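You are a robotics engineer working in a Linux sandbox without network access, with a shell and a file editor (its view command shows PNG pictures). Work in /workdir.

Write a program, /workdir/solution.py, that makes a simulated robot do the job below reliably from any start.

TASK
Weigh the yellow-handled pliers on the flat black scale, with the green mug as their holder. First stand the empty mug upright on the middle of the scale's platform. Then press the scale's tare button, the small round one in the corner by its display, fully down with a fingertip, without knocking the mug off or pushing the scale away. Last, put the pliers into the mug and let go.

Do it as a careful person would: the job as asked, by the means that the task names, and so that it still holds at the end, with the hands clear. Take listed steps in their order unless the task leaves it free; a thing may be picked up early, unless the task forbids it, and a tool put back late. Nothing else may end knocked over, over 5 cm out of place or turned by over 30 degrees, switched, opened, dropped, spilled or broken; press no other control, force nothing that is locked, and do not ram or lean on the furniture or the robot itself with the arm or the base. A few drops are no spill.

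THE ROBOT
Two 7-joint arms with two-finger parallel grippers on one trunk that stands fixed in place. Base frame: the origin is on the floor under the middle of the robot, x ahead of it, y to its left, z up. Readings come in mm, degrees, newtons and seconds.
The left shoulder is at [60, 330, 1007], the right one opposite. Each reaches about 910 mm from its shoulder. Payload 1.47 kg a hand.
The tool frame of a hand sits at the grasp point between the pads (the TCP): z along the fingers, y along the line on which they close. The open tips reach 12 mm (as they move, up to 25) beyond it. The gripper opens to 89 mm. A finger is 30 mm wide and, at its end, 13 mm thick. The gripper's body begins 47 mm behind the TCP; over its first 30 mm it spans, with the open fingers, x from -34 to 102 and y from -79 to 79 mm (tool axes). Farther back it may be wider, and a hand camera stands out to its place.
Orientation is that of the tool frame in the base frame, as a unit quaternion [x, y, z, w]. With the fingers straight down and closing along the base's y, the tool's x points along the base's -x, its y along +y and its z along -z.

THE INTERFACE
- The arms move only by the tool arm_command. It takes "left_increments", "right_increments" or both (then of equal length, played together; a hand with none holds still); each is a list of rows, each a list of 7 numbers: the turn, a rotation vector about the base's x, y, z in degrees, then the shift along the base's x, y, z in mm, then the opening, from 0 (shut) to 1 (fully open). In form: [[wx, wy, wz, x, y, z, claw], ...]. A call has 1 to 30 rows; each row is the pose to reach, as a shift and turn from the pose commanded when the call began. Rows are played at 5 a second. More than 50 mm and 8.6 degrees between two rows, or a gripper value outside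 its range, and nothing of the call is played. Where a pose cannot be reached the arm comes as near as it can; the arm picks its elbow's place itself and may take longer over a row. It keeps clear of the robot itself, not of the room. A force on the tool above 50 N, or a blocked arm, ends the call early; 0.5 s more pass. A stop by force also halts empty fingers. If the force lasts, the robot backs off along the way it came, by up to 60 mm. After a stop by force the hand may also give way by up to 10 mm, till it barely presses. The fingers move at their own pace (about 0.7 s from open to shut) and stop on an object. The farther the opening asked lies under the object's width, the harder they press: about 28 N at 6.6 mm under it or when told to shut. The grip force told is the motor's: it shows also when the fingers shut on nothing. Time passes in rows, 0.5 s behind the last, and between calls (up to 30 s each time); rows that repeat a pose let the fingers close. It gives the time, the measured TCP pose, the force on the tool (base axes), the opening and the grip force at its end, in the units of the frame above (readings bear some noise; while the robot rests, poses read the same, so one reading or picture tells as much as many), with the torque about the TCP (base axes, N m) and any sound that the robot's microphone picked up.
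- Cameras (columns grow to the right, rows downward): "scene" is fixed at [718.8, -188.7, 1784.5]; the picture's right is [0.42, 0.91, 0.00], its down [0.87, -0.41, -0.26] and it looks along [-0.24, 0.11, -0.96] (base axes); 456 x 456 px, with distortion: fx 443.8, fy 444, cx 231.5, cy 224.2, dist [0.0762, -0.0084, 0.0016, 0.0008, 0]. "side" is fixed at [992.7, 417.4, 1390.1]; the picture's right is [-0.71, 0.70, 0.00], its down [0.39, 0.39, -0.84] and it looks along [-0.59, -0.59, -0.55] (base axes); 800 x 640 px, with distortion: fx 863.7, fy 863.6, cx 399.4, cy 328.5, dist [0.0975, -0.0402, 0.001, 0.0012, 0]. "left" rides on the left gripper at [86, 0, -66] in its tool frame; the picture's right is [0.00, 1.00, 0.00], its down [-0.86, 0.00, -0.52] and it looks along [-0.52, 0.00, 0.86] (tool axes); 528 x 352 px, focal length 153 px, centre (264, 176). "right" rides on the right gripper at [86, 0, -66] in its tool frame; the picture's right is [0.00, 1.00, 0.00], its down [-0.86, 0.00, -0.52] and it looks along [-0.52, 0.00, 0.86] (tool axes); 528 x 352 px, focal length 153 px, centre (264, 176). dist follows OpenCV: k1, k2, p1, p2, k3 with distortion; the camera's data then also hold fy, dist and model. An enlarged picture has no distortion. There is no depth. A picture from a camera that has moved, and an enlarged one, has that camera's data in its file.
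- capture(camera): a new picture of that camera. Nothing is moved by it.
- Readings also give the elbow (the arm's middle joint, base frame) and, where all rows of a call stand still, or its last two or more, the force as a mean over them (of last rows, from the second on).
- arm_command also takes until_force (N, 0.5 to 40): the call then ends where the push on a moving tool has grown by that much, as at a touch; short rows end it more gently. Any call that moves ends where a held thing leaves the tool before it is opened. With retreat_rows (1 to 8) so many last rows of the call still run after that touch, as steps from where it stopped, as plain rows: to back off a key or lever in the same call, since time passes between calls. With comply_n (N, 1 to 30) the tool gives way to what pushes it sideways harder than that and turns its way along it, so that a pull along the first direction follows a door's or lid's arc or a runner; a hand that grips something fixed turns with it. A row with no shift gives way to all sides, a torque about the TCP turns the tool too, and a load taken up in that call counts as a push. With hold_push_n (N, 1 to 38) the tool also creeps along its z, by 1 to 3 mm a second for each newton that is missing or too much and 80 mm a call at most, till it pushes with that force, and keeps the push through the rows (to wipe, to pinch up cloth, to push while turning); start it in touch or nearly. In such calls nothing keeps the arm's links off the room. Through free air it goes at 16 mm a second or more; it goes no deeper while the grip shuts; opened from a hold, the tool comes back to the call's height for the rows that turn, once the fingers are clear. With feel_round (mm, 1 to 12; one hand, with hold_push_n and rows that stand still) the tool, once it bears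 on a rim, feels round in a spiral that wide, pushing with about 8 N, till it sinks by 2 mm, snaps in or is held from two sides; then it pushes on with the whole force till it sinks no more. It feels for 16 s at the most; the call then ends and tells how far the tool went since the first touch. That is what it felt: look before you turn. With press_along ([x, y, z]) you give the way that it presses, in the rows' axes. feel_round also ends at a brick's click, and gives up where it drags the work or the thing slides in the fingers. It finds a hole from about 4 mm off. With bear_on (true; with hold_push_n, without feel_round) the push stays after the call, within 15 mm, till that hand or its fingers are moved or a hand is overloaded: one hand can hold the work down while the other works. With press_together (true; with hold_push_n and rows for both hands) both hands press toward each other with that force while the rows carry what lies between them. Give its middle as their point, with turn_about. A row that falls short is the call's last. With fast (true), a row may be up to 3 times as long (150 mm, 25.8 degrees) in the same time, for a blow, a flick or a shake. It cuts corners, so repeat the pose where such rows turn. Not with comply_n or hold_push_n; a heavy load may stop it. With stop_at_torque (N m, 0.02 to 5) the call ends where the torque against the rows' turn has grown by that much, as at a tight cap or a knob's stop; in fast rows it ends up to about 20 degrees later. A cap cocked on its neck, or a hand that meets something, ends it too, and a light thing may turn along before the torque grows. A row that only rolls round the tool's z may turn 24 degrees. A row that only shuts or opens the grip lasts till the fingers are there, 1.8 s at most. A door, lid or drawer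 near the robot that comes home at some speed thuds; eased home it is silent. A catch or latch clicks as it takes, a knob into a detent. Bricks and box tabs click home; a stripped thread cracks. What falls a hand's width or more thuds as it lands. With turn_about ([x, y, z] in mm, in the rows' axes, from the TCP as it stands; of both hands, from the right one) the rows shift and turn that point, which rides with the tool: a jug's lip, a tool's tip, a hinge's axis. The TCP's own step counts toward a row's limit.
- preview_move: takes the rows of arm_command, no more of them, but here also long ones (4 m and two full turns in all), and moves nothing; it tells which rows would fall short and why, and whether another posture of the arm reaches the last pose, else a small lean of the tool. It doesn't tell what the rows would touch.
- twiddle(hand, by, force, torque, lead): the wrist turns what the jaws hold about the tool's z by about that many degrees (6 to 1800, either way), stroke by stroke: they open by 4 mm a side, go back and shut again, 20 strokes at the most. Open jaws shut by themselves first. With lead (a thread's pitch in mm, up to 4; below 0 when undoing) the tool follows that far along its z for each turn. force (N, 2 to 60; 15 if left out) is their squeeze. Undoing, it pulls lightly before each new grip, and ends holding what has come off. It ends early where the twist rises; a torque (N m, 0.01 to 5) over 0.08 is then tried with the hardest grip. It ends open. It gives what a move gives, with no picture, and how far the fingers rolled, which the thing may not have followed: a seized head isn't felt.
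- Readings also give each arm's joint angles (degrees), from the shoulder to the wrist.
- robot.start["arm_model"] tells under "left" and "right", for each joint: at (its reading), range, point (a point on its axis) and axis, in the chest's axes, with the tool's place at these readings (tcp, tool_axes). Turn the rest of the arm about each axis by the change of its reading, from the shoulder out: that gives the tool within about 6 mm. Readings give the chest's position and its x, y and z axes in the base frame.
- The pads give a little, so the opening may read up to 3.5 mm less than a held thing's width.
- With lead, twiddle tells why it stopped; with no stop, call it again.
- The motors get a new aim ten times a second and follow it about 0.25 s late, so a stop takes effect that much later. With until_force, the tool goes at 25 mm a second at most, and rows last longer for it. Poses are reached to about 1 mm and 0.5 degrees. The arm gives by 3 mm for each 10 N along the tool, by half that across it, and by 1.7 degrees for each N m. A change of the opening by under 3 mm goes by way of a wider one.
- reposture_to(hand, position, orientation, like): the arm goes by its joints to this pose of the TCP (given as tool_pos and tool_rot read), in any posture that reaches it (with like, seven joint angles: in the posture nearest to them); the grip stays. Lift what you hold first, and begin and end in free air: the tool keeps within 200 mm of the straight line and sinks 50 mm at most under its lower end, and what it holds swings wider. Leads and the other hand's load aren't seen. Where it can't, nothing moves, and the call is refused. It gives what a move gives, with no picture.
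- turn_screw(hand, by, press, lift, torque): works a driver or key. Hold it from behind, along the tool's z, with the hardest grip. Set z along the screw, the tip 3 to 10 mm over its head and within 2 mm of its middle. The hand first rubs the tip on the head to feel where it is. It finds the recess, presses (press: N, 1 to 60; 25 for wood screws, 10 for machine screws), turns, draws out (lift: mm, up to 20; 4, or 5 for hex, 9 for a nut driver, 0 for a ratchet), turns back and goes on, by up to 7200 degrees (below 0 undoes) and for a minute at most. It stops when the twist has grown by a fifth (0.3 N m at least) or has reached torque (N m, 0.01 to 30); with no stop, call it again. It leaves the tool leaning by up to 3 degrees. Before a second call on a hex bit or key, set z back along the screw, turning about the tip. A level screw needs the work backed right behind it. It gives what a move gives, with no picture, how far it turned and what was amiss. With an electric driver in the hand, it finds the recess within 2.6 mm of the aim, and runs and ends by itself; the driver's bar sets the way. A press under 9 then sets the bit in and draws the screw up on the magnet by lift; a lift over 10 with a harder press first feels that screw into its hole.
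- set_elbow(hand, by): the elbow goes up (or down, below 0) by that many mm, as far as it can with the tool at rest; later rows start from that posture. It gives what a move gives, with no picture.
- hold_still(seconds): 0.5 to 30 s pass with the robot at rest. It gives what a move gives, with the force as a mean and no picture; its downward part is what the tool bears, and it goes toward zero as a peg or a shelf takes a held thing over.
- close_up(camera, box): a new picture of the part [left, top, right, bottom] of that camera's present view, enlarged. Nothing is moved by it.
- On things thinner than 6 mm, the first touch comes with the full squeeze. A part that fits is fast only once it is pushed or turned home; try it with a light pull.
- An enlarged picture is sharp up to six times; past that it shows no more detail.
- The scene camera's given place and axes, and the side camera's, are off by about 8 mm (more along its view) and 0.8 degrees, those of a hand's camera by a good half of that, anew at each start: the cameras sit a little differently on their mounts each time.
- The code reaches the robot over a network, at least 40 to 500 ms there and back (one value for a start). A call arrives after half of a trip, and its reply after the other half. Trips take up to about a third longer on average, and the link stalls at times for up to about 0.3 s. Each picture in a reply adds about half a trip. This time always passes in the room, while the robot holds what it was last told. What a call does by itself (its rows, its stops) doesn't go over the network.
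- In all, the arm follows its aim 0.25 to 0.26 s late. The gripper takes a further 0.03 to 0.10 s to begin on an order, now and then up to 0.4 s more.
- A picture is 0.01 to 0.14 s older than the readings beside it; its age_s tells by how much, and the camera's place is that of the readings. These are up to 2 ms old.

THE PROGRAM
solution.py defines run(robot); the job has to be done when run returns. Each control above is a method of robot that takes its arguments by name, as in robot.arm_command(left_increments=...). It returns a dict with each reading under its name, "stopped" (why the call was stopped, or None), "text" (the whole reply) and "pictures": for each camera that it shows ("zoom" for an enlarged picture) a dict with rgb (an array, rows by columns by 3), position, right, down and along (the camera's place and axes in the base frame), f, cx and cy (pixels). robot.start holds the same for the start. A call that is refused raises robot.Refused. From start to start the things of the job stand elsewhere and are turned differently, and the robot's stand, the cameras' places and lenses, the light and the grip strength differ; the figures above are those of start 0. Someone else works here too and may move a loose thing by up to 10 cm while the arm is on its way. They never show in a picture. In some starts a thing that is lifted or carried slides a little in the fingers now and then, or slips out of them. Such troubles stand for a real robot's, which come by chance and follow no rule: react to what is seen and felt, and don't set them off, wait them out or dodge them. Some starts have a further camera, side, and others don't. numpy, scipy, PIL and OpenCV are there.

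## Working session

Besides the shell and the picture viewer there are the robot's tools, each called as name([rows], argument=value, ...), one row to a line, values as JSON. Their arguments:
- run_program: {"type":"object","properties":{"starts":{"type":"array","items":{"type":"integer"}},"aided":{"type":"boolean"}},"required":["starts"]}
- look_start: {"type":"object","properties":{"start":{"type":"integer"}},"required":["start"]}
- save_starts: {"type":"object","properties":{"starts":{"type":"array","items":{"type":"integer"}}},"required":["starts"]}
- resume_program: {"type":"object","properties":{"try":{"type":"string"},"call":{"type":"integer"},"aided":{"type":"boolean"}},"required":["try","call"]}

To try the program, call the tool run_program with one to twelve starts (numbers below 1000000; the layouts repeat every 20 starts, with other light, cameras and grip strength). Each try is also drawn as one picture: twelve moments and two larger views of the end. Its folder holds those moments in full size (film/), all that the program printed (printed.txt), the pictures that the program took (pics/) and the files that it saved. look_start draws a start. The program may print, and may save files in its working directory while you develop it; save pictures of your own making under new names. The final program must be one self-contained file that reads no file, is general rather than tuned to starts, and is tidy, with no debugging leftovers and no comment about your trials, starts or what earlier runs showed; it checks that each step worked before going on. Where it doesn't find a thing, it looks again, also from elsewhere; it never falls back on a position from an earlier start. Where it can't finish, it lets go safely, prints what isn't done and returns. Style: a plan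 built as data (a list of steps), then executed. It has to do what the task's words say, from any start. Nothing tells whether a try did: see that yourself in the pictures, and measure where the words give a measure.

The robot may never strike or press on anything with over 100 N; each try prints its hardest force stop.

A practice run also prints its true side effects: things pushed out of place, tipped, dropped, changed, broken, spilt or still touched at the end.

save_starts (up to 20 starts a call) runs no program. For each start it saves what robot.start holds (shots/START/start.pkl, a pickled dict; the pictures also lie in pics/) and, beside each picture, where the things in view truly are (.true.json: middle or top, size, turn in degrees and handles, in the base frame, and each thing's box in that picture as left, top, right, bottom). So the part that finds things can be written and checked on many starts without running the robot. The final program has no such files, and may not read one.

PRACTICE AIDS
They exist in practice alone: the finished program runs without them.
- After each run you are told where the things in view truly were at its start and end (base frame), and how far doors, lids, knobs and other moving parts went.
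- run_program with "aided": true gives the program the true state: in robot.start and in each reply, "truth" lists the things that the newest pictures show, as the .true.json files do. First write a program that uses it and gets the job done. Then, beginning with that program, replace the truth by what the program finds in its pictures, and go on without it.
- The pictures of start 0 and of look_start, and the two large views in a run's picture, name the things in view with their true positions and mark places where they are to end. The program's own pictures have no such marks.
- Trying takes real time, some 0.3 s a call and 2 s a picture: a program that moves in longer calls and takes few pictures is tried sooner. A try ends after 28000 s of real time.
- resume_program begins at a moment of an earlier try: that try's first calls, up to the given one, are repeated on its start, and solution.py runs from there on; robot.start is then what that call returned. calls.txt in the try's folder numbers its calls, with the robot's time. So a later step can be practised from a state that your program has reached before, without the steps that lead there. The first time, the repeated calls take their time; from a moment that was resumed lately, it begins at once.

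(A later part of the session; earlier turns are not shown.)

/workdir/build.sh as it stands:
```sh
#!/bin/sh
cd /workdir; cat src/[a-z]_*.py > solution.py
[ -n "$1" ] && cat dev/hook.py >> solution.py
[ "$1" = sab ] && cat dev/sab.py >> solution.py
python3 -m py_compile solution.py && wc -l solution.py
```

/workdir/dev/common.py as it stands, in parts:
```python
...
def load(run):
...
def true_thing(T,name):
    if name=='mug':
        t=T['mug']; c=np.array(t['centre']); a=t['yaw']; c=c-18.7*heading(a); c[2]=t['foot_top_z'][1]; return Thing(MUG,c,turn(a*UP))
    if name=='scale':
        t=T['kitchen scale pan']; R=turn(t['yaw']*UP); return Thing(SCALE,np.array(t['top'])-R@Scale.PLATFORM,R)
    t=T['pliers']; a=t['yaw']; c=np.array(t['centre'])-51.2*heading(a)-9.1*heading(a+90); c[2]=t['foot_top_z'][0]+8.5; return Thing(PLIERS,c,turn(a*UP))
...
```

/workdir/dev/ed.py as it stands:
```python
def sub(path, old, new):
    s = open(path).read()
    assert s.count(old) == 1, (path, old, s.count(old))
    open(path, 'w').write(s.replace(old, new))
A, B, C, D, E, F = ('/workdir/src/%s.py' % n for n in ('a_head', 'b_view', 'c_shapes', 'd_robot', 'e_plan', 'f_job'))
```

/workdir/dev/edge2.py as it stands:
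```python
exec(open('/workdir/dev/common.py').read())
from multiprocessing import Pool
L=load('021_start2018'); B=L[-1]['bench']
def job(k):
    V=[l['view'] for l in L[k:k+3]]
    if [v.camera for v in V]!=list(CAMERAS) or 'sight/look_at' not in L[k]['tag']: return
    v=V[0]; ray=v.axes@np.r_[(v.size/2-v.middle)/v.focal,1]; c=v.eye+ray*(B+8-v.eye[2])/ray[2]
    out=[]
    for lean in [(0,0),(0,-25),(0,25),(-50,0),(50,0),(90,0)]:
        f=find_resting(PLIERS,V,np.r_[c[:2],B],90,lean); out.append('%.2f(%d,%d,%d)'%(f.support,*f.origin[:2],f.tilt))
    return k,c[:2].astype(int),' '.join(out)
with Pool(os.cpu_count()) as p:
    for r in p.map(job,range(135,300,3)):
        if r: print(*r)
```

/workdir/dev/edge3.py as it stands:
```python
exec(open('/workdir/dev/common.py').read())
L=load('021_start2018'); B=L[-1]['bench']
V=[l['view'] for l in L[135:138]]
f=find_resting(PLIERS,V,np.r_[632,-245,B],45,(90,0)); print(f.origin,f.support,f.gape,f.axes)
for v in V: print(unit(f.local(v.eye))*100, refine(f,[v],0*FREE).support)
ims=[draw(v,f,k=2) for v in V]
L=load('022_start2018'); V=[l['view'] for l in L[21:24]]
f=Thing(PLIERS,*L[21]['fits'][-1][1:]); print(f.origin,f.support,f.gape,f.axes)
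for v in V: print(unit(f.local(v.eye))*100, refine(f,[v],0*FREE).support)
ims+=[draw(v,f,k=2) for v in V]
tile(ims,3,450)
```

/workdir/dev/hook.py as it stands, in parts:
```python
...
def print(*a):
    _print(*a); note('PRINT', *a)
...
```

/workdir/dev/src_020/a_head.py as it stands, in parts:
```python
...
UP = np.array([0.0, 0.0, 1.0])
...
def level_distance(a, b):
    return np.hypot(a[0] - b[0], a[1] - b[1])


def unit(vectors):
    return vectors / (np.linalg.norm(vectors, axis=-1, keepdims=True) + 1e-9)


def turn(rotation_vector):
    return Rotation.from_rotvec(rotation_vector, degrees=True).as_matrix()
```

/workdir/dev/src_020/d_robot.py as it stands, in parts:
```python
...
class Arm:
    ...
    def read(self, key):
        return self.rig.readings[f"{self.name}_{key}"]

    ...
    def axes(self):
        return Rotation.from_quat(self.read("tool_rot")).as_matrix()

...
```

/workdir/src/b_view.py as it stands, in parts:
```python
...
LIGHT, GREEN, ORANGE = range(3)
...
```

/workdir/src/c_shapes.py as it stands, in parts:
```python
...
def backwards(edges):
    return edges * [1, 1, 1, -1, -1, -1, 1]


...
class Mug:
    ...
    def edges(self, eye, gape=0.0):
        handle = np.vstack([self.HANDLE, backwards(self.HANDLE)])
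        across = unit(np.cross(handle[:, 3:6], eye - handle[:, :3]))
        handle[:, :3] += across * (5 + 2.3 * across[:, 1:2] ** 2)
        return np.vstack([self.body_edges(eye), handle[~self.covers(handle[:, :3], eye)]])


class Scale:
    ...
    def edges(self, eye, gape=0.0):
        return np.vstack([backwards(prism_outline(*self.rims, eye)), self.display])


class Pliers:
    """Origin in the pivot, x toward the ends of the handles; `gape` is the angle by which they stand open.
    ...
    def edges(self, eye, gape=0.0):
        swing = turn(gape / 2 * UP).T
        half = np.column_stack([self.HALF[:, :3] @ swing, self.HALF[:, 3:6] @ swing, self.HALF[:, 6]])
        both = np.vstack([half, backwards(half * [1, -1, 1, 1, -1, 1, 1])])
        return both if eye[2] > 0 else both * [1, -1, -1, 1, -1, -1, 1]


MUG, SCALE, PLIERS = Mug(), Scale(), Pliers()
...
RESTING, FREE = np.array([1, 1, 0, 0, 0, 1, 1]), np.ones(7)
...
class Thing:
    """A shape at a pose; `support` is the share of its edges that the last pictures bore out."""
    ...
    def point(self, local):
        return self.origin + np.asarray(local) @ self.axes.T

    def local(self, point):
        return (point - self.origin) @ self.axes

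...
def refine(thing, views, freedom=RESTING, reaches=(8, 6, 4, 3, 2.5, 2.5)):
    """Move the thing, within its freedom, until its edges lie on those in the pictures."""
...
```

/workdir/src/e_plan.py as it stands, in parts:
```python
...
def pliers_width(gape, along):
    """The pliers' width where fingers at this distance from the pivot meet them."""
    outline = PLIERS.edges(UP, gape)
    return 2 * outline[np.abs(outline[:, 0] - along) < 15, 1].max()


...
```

View /workdir/dev/t.png

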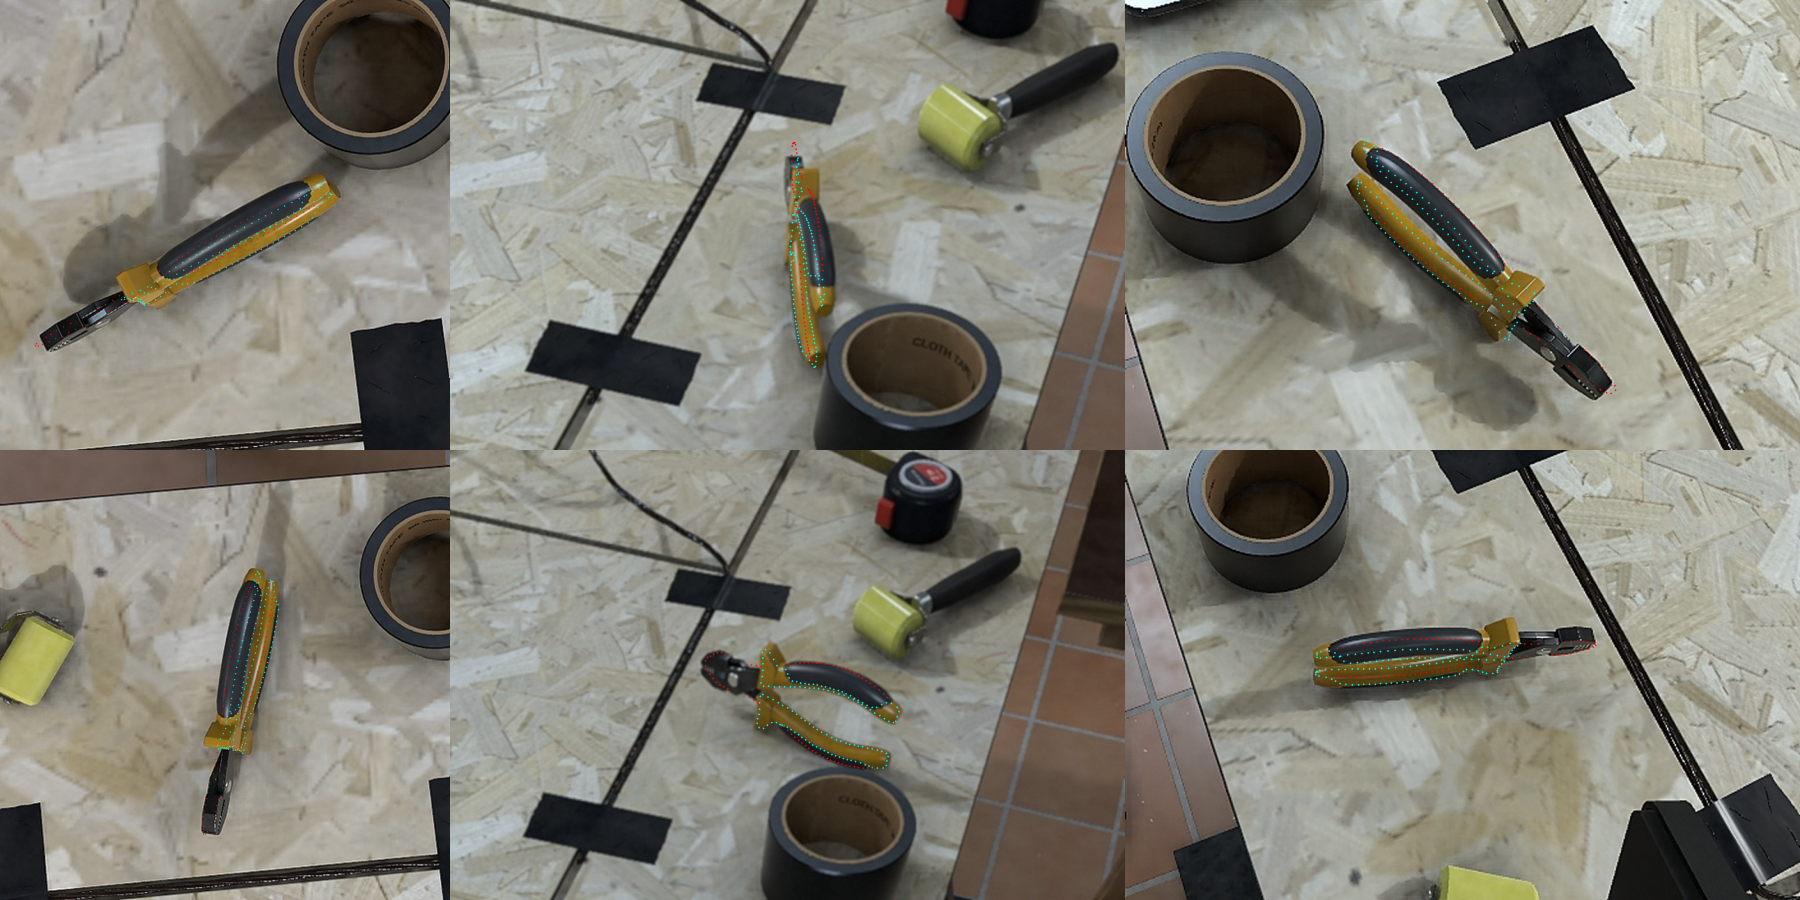

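```bash
cd /workdir && cp -r src dev/src_023 && python3 - <<'E'
exec(open('/workdir/dev/ed.py').read())
sub(C, """        both = np.vstack([half, backwards(half * [1, -1, 1, 1, -1, 1, 1])])
        return both if eye[2] > 0 else both * [1, -1, -1, 1, -1, -1, 1]
""", """        face = 1 if eye[2] > 0 else -1
        both = np.vstack([half, backwards(half * [1, -1, 1, 1, -1, 1, 1])]) * [1, face, face, 1, face, face, 1]
        rounding = (7.5 - np.abs(both[:, 2:3])) * np.where(both[:, 6:] == ORANGE, 1, -1)
        across, square_on = (unit(np.cross(both[:, 3:6], way)) for way in (eye - both[:, :3], face * UP))
        both[:, :3] += rounding * (across - square_on)
        return both
""")
sub(E, "outline = PLIERS.edges(UP, gape)", "outline = PLIERS.edges(1000 * UP, gape)")
E
python3 dev/edge3.py; ls -d runs/*/log.pkl | cut -d/ -f2 | cut -c1-3 | uniq -c | tr '\n' ' '; grep -l ERR runs/*/trace.txt | cut -d/ -f2 | tr '\n' ' '
```

```text
[ 635.7 -268.   827.4] 0.6438192852986481 0.3087908818711138 [[-0.4  0.   0.9]
 [ 0.9 -0.   0.4]
 [ 0.   1.  -0. ]]
[20.6 96.  19. ] 0.6015919649443001
[84.8 50.9 15. ] 0.5951906803849775
[ -0.8  91.4 -40.5] 0.7192466258065505
[ 648.2 -272.   824.8] 0.46329164139239953 0.2553084227965836 [[-1.   0.   0.3]
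 [ 0.3 -0.   1. ]
 [ 0.   1.   0. ]]
[ 2.8 95.5 29.5] 0.4784691615510474
[45.6 49.8 73.7] 0.7960179758200426
[ 34.3  89.1 -29.9] 0.5629719885533486
      1 003       4 004       1 006       3 007       8 008      12 009       1 011       1 012       8 013      12 014      10 015       5 016       1 018       1 019      12 020      12 021       1 022       1 023 006_start1 007_start1 007_start13 007_start6 008_start0 008_start13 008_start14 008_start2 008_start3 008_start4 008_start7 008_start9 009_start10 009_start11 009_start12 009_start15 009_start16 009_start17 009_start18 009_start19 009_start23 009_start34 009_start5 009_start8 011_start23 012_start18 013_start41 013_start42 013_start43 013_start44 013_start45 013_start46 013_start47 013_start48 015_start45 015_start52 015_start53 015_start54 015_start55 015_start56 015_start57 015_start58 015_start59 015_start60 016_start62 016_start66 016_start67 016_start69 016_start74 018_start515 019_start515 022_start2018 023_start2018 
```

View /workdir/dev/t.png

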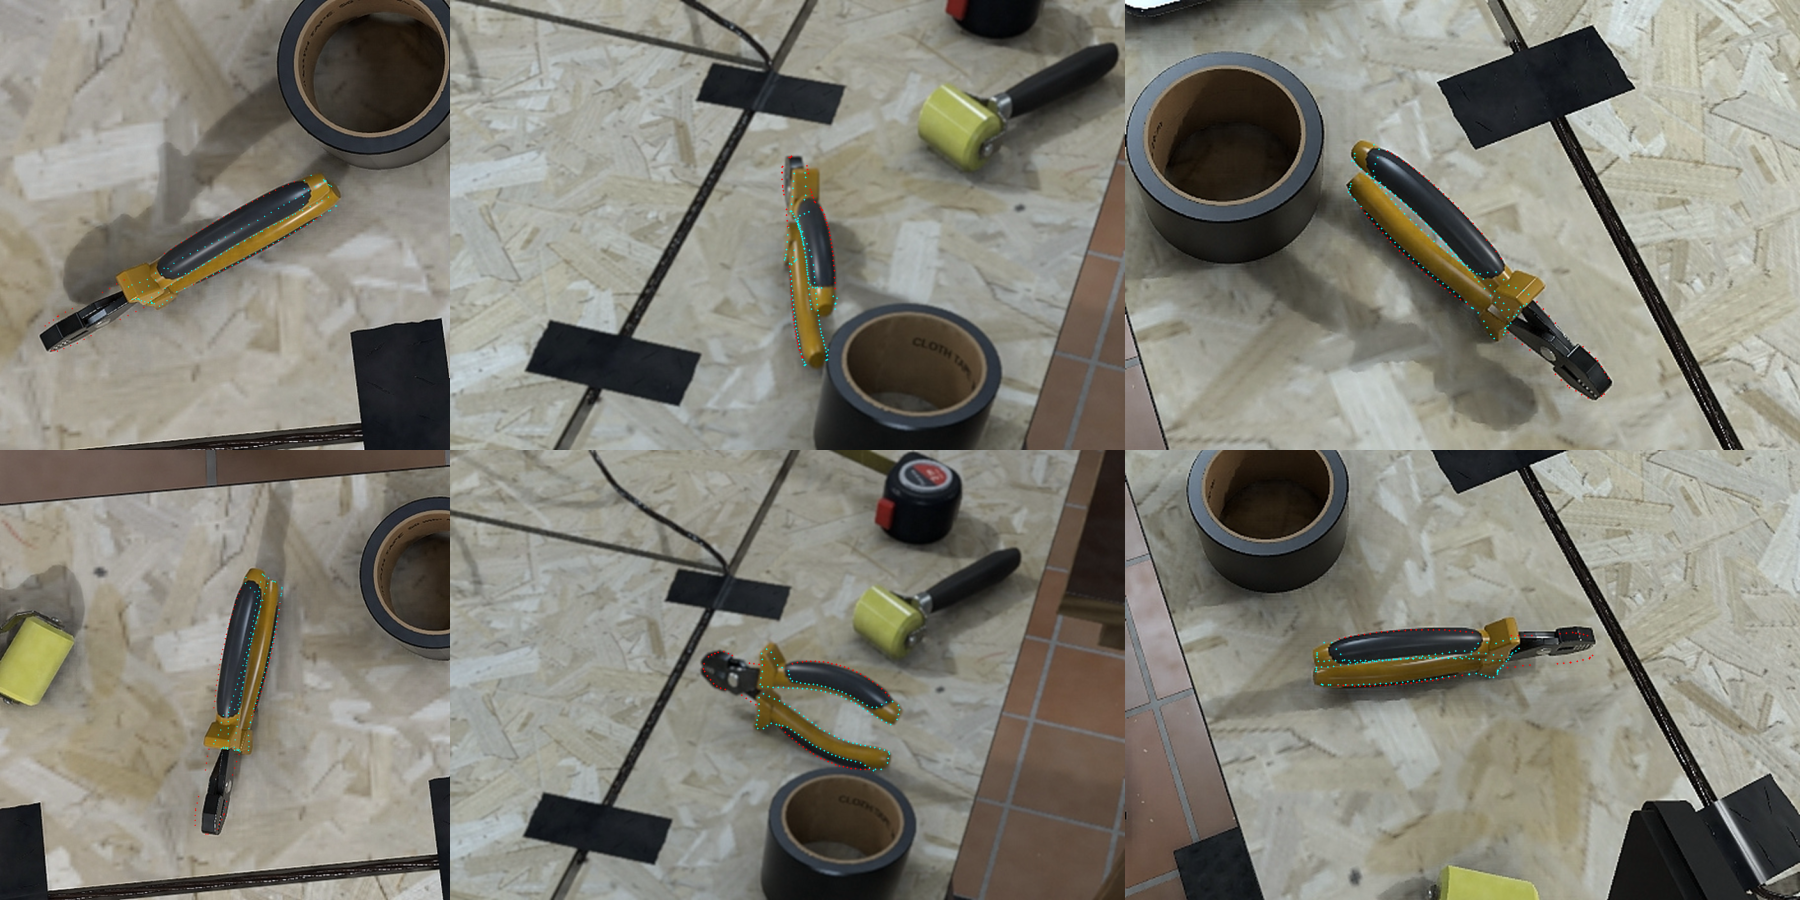

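```bash
cd /workdir && cat > dev/cmp.py <<'E'
exec(open('/workdir/dev/common.py').read())
from collections import defaultdict
new=Pliers.edges
def old(self, eye, gape=0.0):
    swing = turn(gape / 2 * UP).T
    half = np.column_stack([self.HALF[:, :3] @ swing, self.HALF[:, 3:6] @ swing, self.HALF[:, 6]])
    both = np.vstack([half, backwards(half * [1, -1, 1, 1, -1, 1, 1])])
    return both if eye[2] > 0 else both * [1, -1, -1, 1, -1, -1, 1]
R=defaultdict(list)
for run in sys.argv[1:]:
    L=load(run); i=0
    while i<len(L):
        fs=[f for f in L[i]['fits'] if f[0]=='pliers']
        if not fs: i+=1; continue
        j=i
        while j<len(L) and L[j]['fits'] and L[j]['fits'][-1][0]=='pliers' and np.allclose(L[j]['fits'][-1][1],fs[-1][1]): j+=1
        V=[l['view'] for l in L[i:j]]; th=Thing(PLIERS,*fs[-1][1:]); seat='check_seat' in L[i]['tag']
        if seat or th.tilt<0.1:
            o=[]
            for e in (old,new):
                Pliers.edges=e; f=refine(th,V,FREE if seat else RESTING,reaches=(12,9,6,4,3,2.5,2.5) if seat else (8,6,4,3,2.5,2.5)); o.append(f)
            row=[o[0].support,o[1].support,*o[0].local(o[1].origin),o[1].gape-o[0].gape, Rotation.from_matrix(o[0].axes.T@o[1].axes).magnitude()*57.3]
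            T=L[j-1]['truth']
            if not seat and 'pliers' in T and T['pliers']['tilt']<3 and o[0].gape<3:
                t=true_thing(T,'pliers'); R[('err',len(V))].append([level_distance(f.origin,t.origin) for f in o])
            R[('seat' if seat else 'rest',len(V))].append(row)
        i=max(j,i+1)
np.set_printoptions(precision=2)
for k,v in R.items():
    v=np.array(v); print(k,len(v)); 
    for q in (0,10,50,90,100): print('   ',q,np.percentile(v,q,axis=0))
E
timeout 570 python3 dev/cmp.py $(cd runs; ls -d 013_* 015_* 020_*)
```

```text
('err', 3) 30
    0 [0.59 0.58]
    10 [0.91 0.85]
    50 [1.5  1.44]
    90 [2.27 2.17]
    100 [19.55 19.61]
('rest', 3) 48
    0 [ 0.41  0.42 -0.64 -0.57  0.   -0.3   0.  ]
    10 [ 0.69  0.73 -0.41 -0.41  0.   -0.04  0.02]
    50 [ 0.76  0.84 -0.06 -0.15  0.    0.01  0.08]
    90 [0.8  0.86 0.22 0.24 0.   0.07 0.21]
    100 [0.82 0.89 0.4  0.51 0.   0.16 0.32]
('err', 1) 91
    0 [0.25 0.09]
    10 [0.51 0.54]
    50 [1.36 1.52]
    90 [2.76 3.08]
    100 [5.62 5.57]
('rest', 1) 163
    0 [ 0.41  0.4  -3.39 -0.49  0.   -0.47  0.  ]
    10 [ 0.67  0.69 -1.28 -0.15  0.   -0.26  0.01]
    50 [ 0.78  0.85 -0.22 -0.    0.   -0.12  0.05]
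    90 [0.86 0.91 0.6  0.17 0.   0.05 0.13]
    100 [0.9  0.96 3.51 0.7  0.   1.4  0.39]
('seat', 2) 42
    0 [ 0.5   0.54 -2.18 -1.09 -5.11 -1.37  0.34]
    10 [ 0.54  0.59 -1.65 -0.62 -3.28 -1.15  1.13]
    50 [ 0.57  0.63  0.1  -0.1   0.17 -0.06  2.41]
    90 [0.62 0.68 2.23 1.12 2.96 0.47 6.41]
    100 [0.65 0.69 3.19 2.06 4.86 0.94 7.71]
```

```bash
cd /workdir && python3 - <<'E'
s=open('dev/cmp.py').read()
s=s.replace("            R[('seat' if","""            if seat and 'pliers' in T:
                tt=T['pliers']['tilt']; tt=min(tt,180-tt); R['seat tilt'].append([min(f.tilt,180-f.tilt)-tt for f in o]+[np.linalg.norm(f.point((51.2,0,0))-T['pliers']['centre']) for f in o])
            R[('seat' if""")
open('dev/cmp.py','w').write(s)
E
timeout 570 python3 dev/cmp.py $(cd runs; ls -d 009_* 013_* 015_* 016_*) | grep -A5 "seat tilt"
```

```text
seat tilt 40
    0 [-4.95 -2.85  7.27  7.37]
    10 [-3.64 -1.99  8.25  7.6 ]
    50 [-0.94 -0.79  9.19  8.48]
    90 [ 0.89  0.41 10.95  9.87]
    100 [ 1.76  0.73 12.8  11.42]
```

```bash
cd /workdir && sed -i 's/range(135,300,3)/list(range(135,180,3))+[216,222,243,273,276]/' dev/edge2.py && timeout 550 python3 dev/edge2.py; ./build.sh dev
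```

```text
135 [ 593 -204] 0.14(584,-117,0) 0.19(631,-269,20) 0.16(526,-178,28) 0.31(638,-265,70) 0.32(632,-268,69) 0.64(635,-267,90)
141 [ 556 -206] 0.15(621,-262,0) 0.23(521,-205,21) 0.18(632,-273,35) 0.26(639,-267,49) 0.28(632,-269,66) 0.64(636,-268,90)
144 [ 578 -237] 0.15(627,-270,0) 0.22(526,-204,21) 0.18(632,-271,38) 0.27(634,-256,67) 0.32(632,-268,69) 0.62(636,-268,90)
147 [ 610 -223] 0.16(628,-271,0) 0.21(522,-203,21) 0.17(631,-259,34) 0.31(638,-265,70) 0.26(627,-272,57) 0.62(636,-267,90)
150 [397 231] 0.10(421,140,0) 0.13(430,142,29) 0.13(430,183,33) 0.16(437,191,65) 0.15(437,176,75) 0.25(441,192,85)
156 [ 578 -237] 0.13(646,-263,0) 0.18(633,-269,16) 0.17(630,-261,31) 0.24(633,-255,72) 0.22(631,-270,62) 0.53(637,-267,90)
159 [ 610 -223] 0.13(646,-262,0) 0.16(639,-267,21) 0.16(632,-263,27) 0.27(638,-265,70) 0.22(627,-272,54) 0.53(637,-267,90)
162 [ 542 -131] 0.13(564,-126,0) 0.16(579,-127,21) 0.17(550,-178,34) 0.21(567,-128,56) 0.22(569,-111,58) 0.41(569,-121,90)
165 [610 369] 0.13(627,321,0) 0.12(623,419,24) 0.12(627,450,32) 0.20(688,347,50) 0.20(601,345,50) 0.18(611,365,92)
171 [654 358] 0.14(660,321,0) 0.17(660,316,18) 0.14(658,350,18) 0.17(673,440,50) 0.14(658,330,45) 0.18(615,385,93)
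174 [ 578 -237] 0.16(614,-252,0) 0.20(635,-268,14) 0.17(626,-273,34) 0.28(634,-254,68) 0.35(632,-266,70) 0.65(636,-268,90)
177 [ 610 -223] 0.16(625,-273,0) 0.20(628,-272,29) 0.15(630,-259,27) 0.27(639,-265,65) 0.33(633,-267,69) 0.64(637,-268,90)
216 [ 404 -249] 0.11(432,-261,0) 0.17(441,-245,37) 0.16(397,-313,28) 0.31(445,-289,62) 0.25(407,-184,62) 0.23(443,-253,86)
222 [ 277 -355] 0.12(223,-408,0) 0.11(368,-333,17) 0.14(197,-394,20) 0.13(286,-322,56) 0.12(369,-329,54) 0.23(294,-406,90)
243 [560 109] 0.08(552,52,0) 0.10(648,100,21) 0.09(507,180,17) 0.15(505,37,71) 0.16(652,34,62) 0.15(502,81,94)
273 [ 542 -131] 0.12(555,-116,0) 0.17(579,-126,21) 0.17(551,-179,34) 0.20(567,-126,56) 0.20(568,-110,54) 0.39(568,-118,90)
276 [611 368] 0.13(628,320,0) 0.12(643,418,28) 0.16(594,439,41) 0.21(673,353,50) 0.18(672,350,50) 0.19(615,384,93)
1406 solution.py
```

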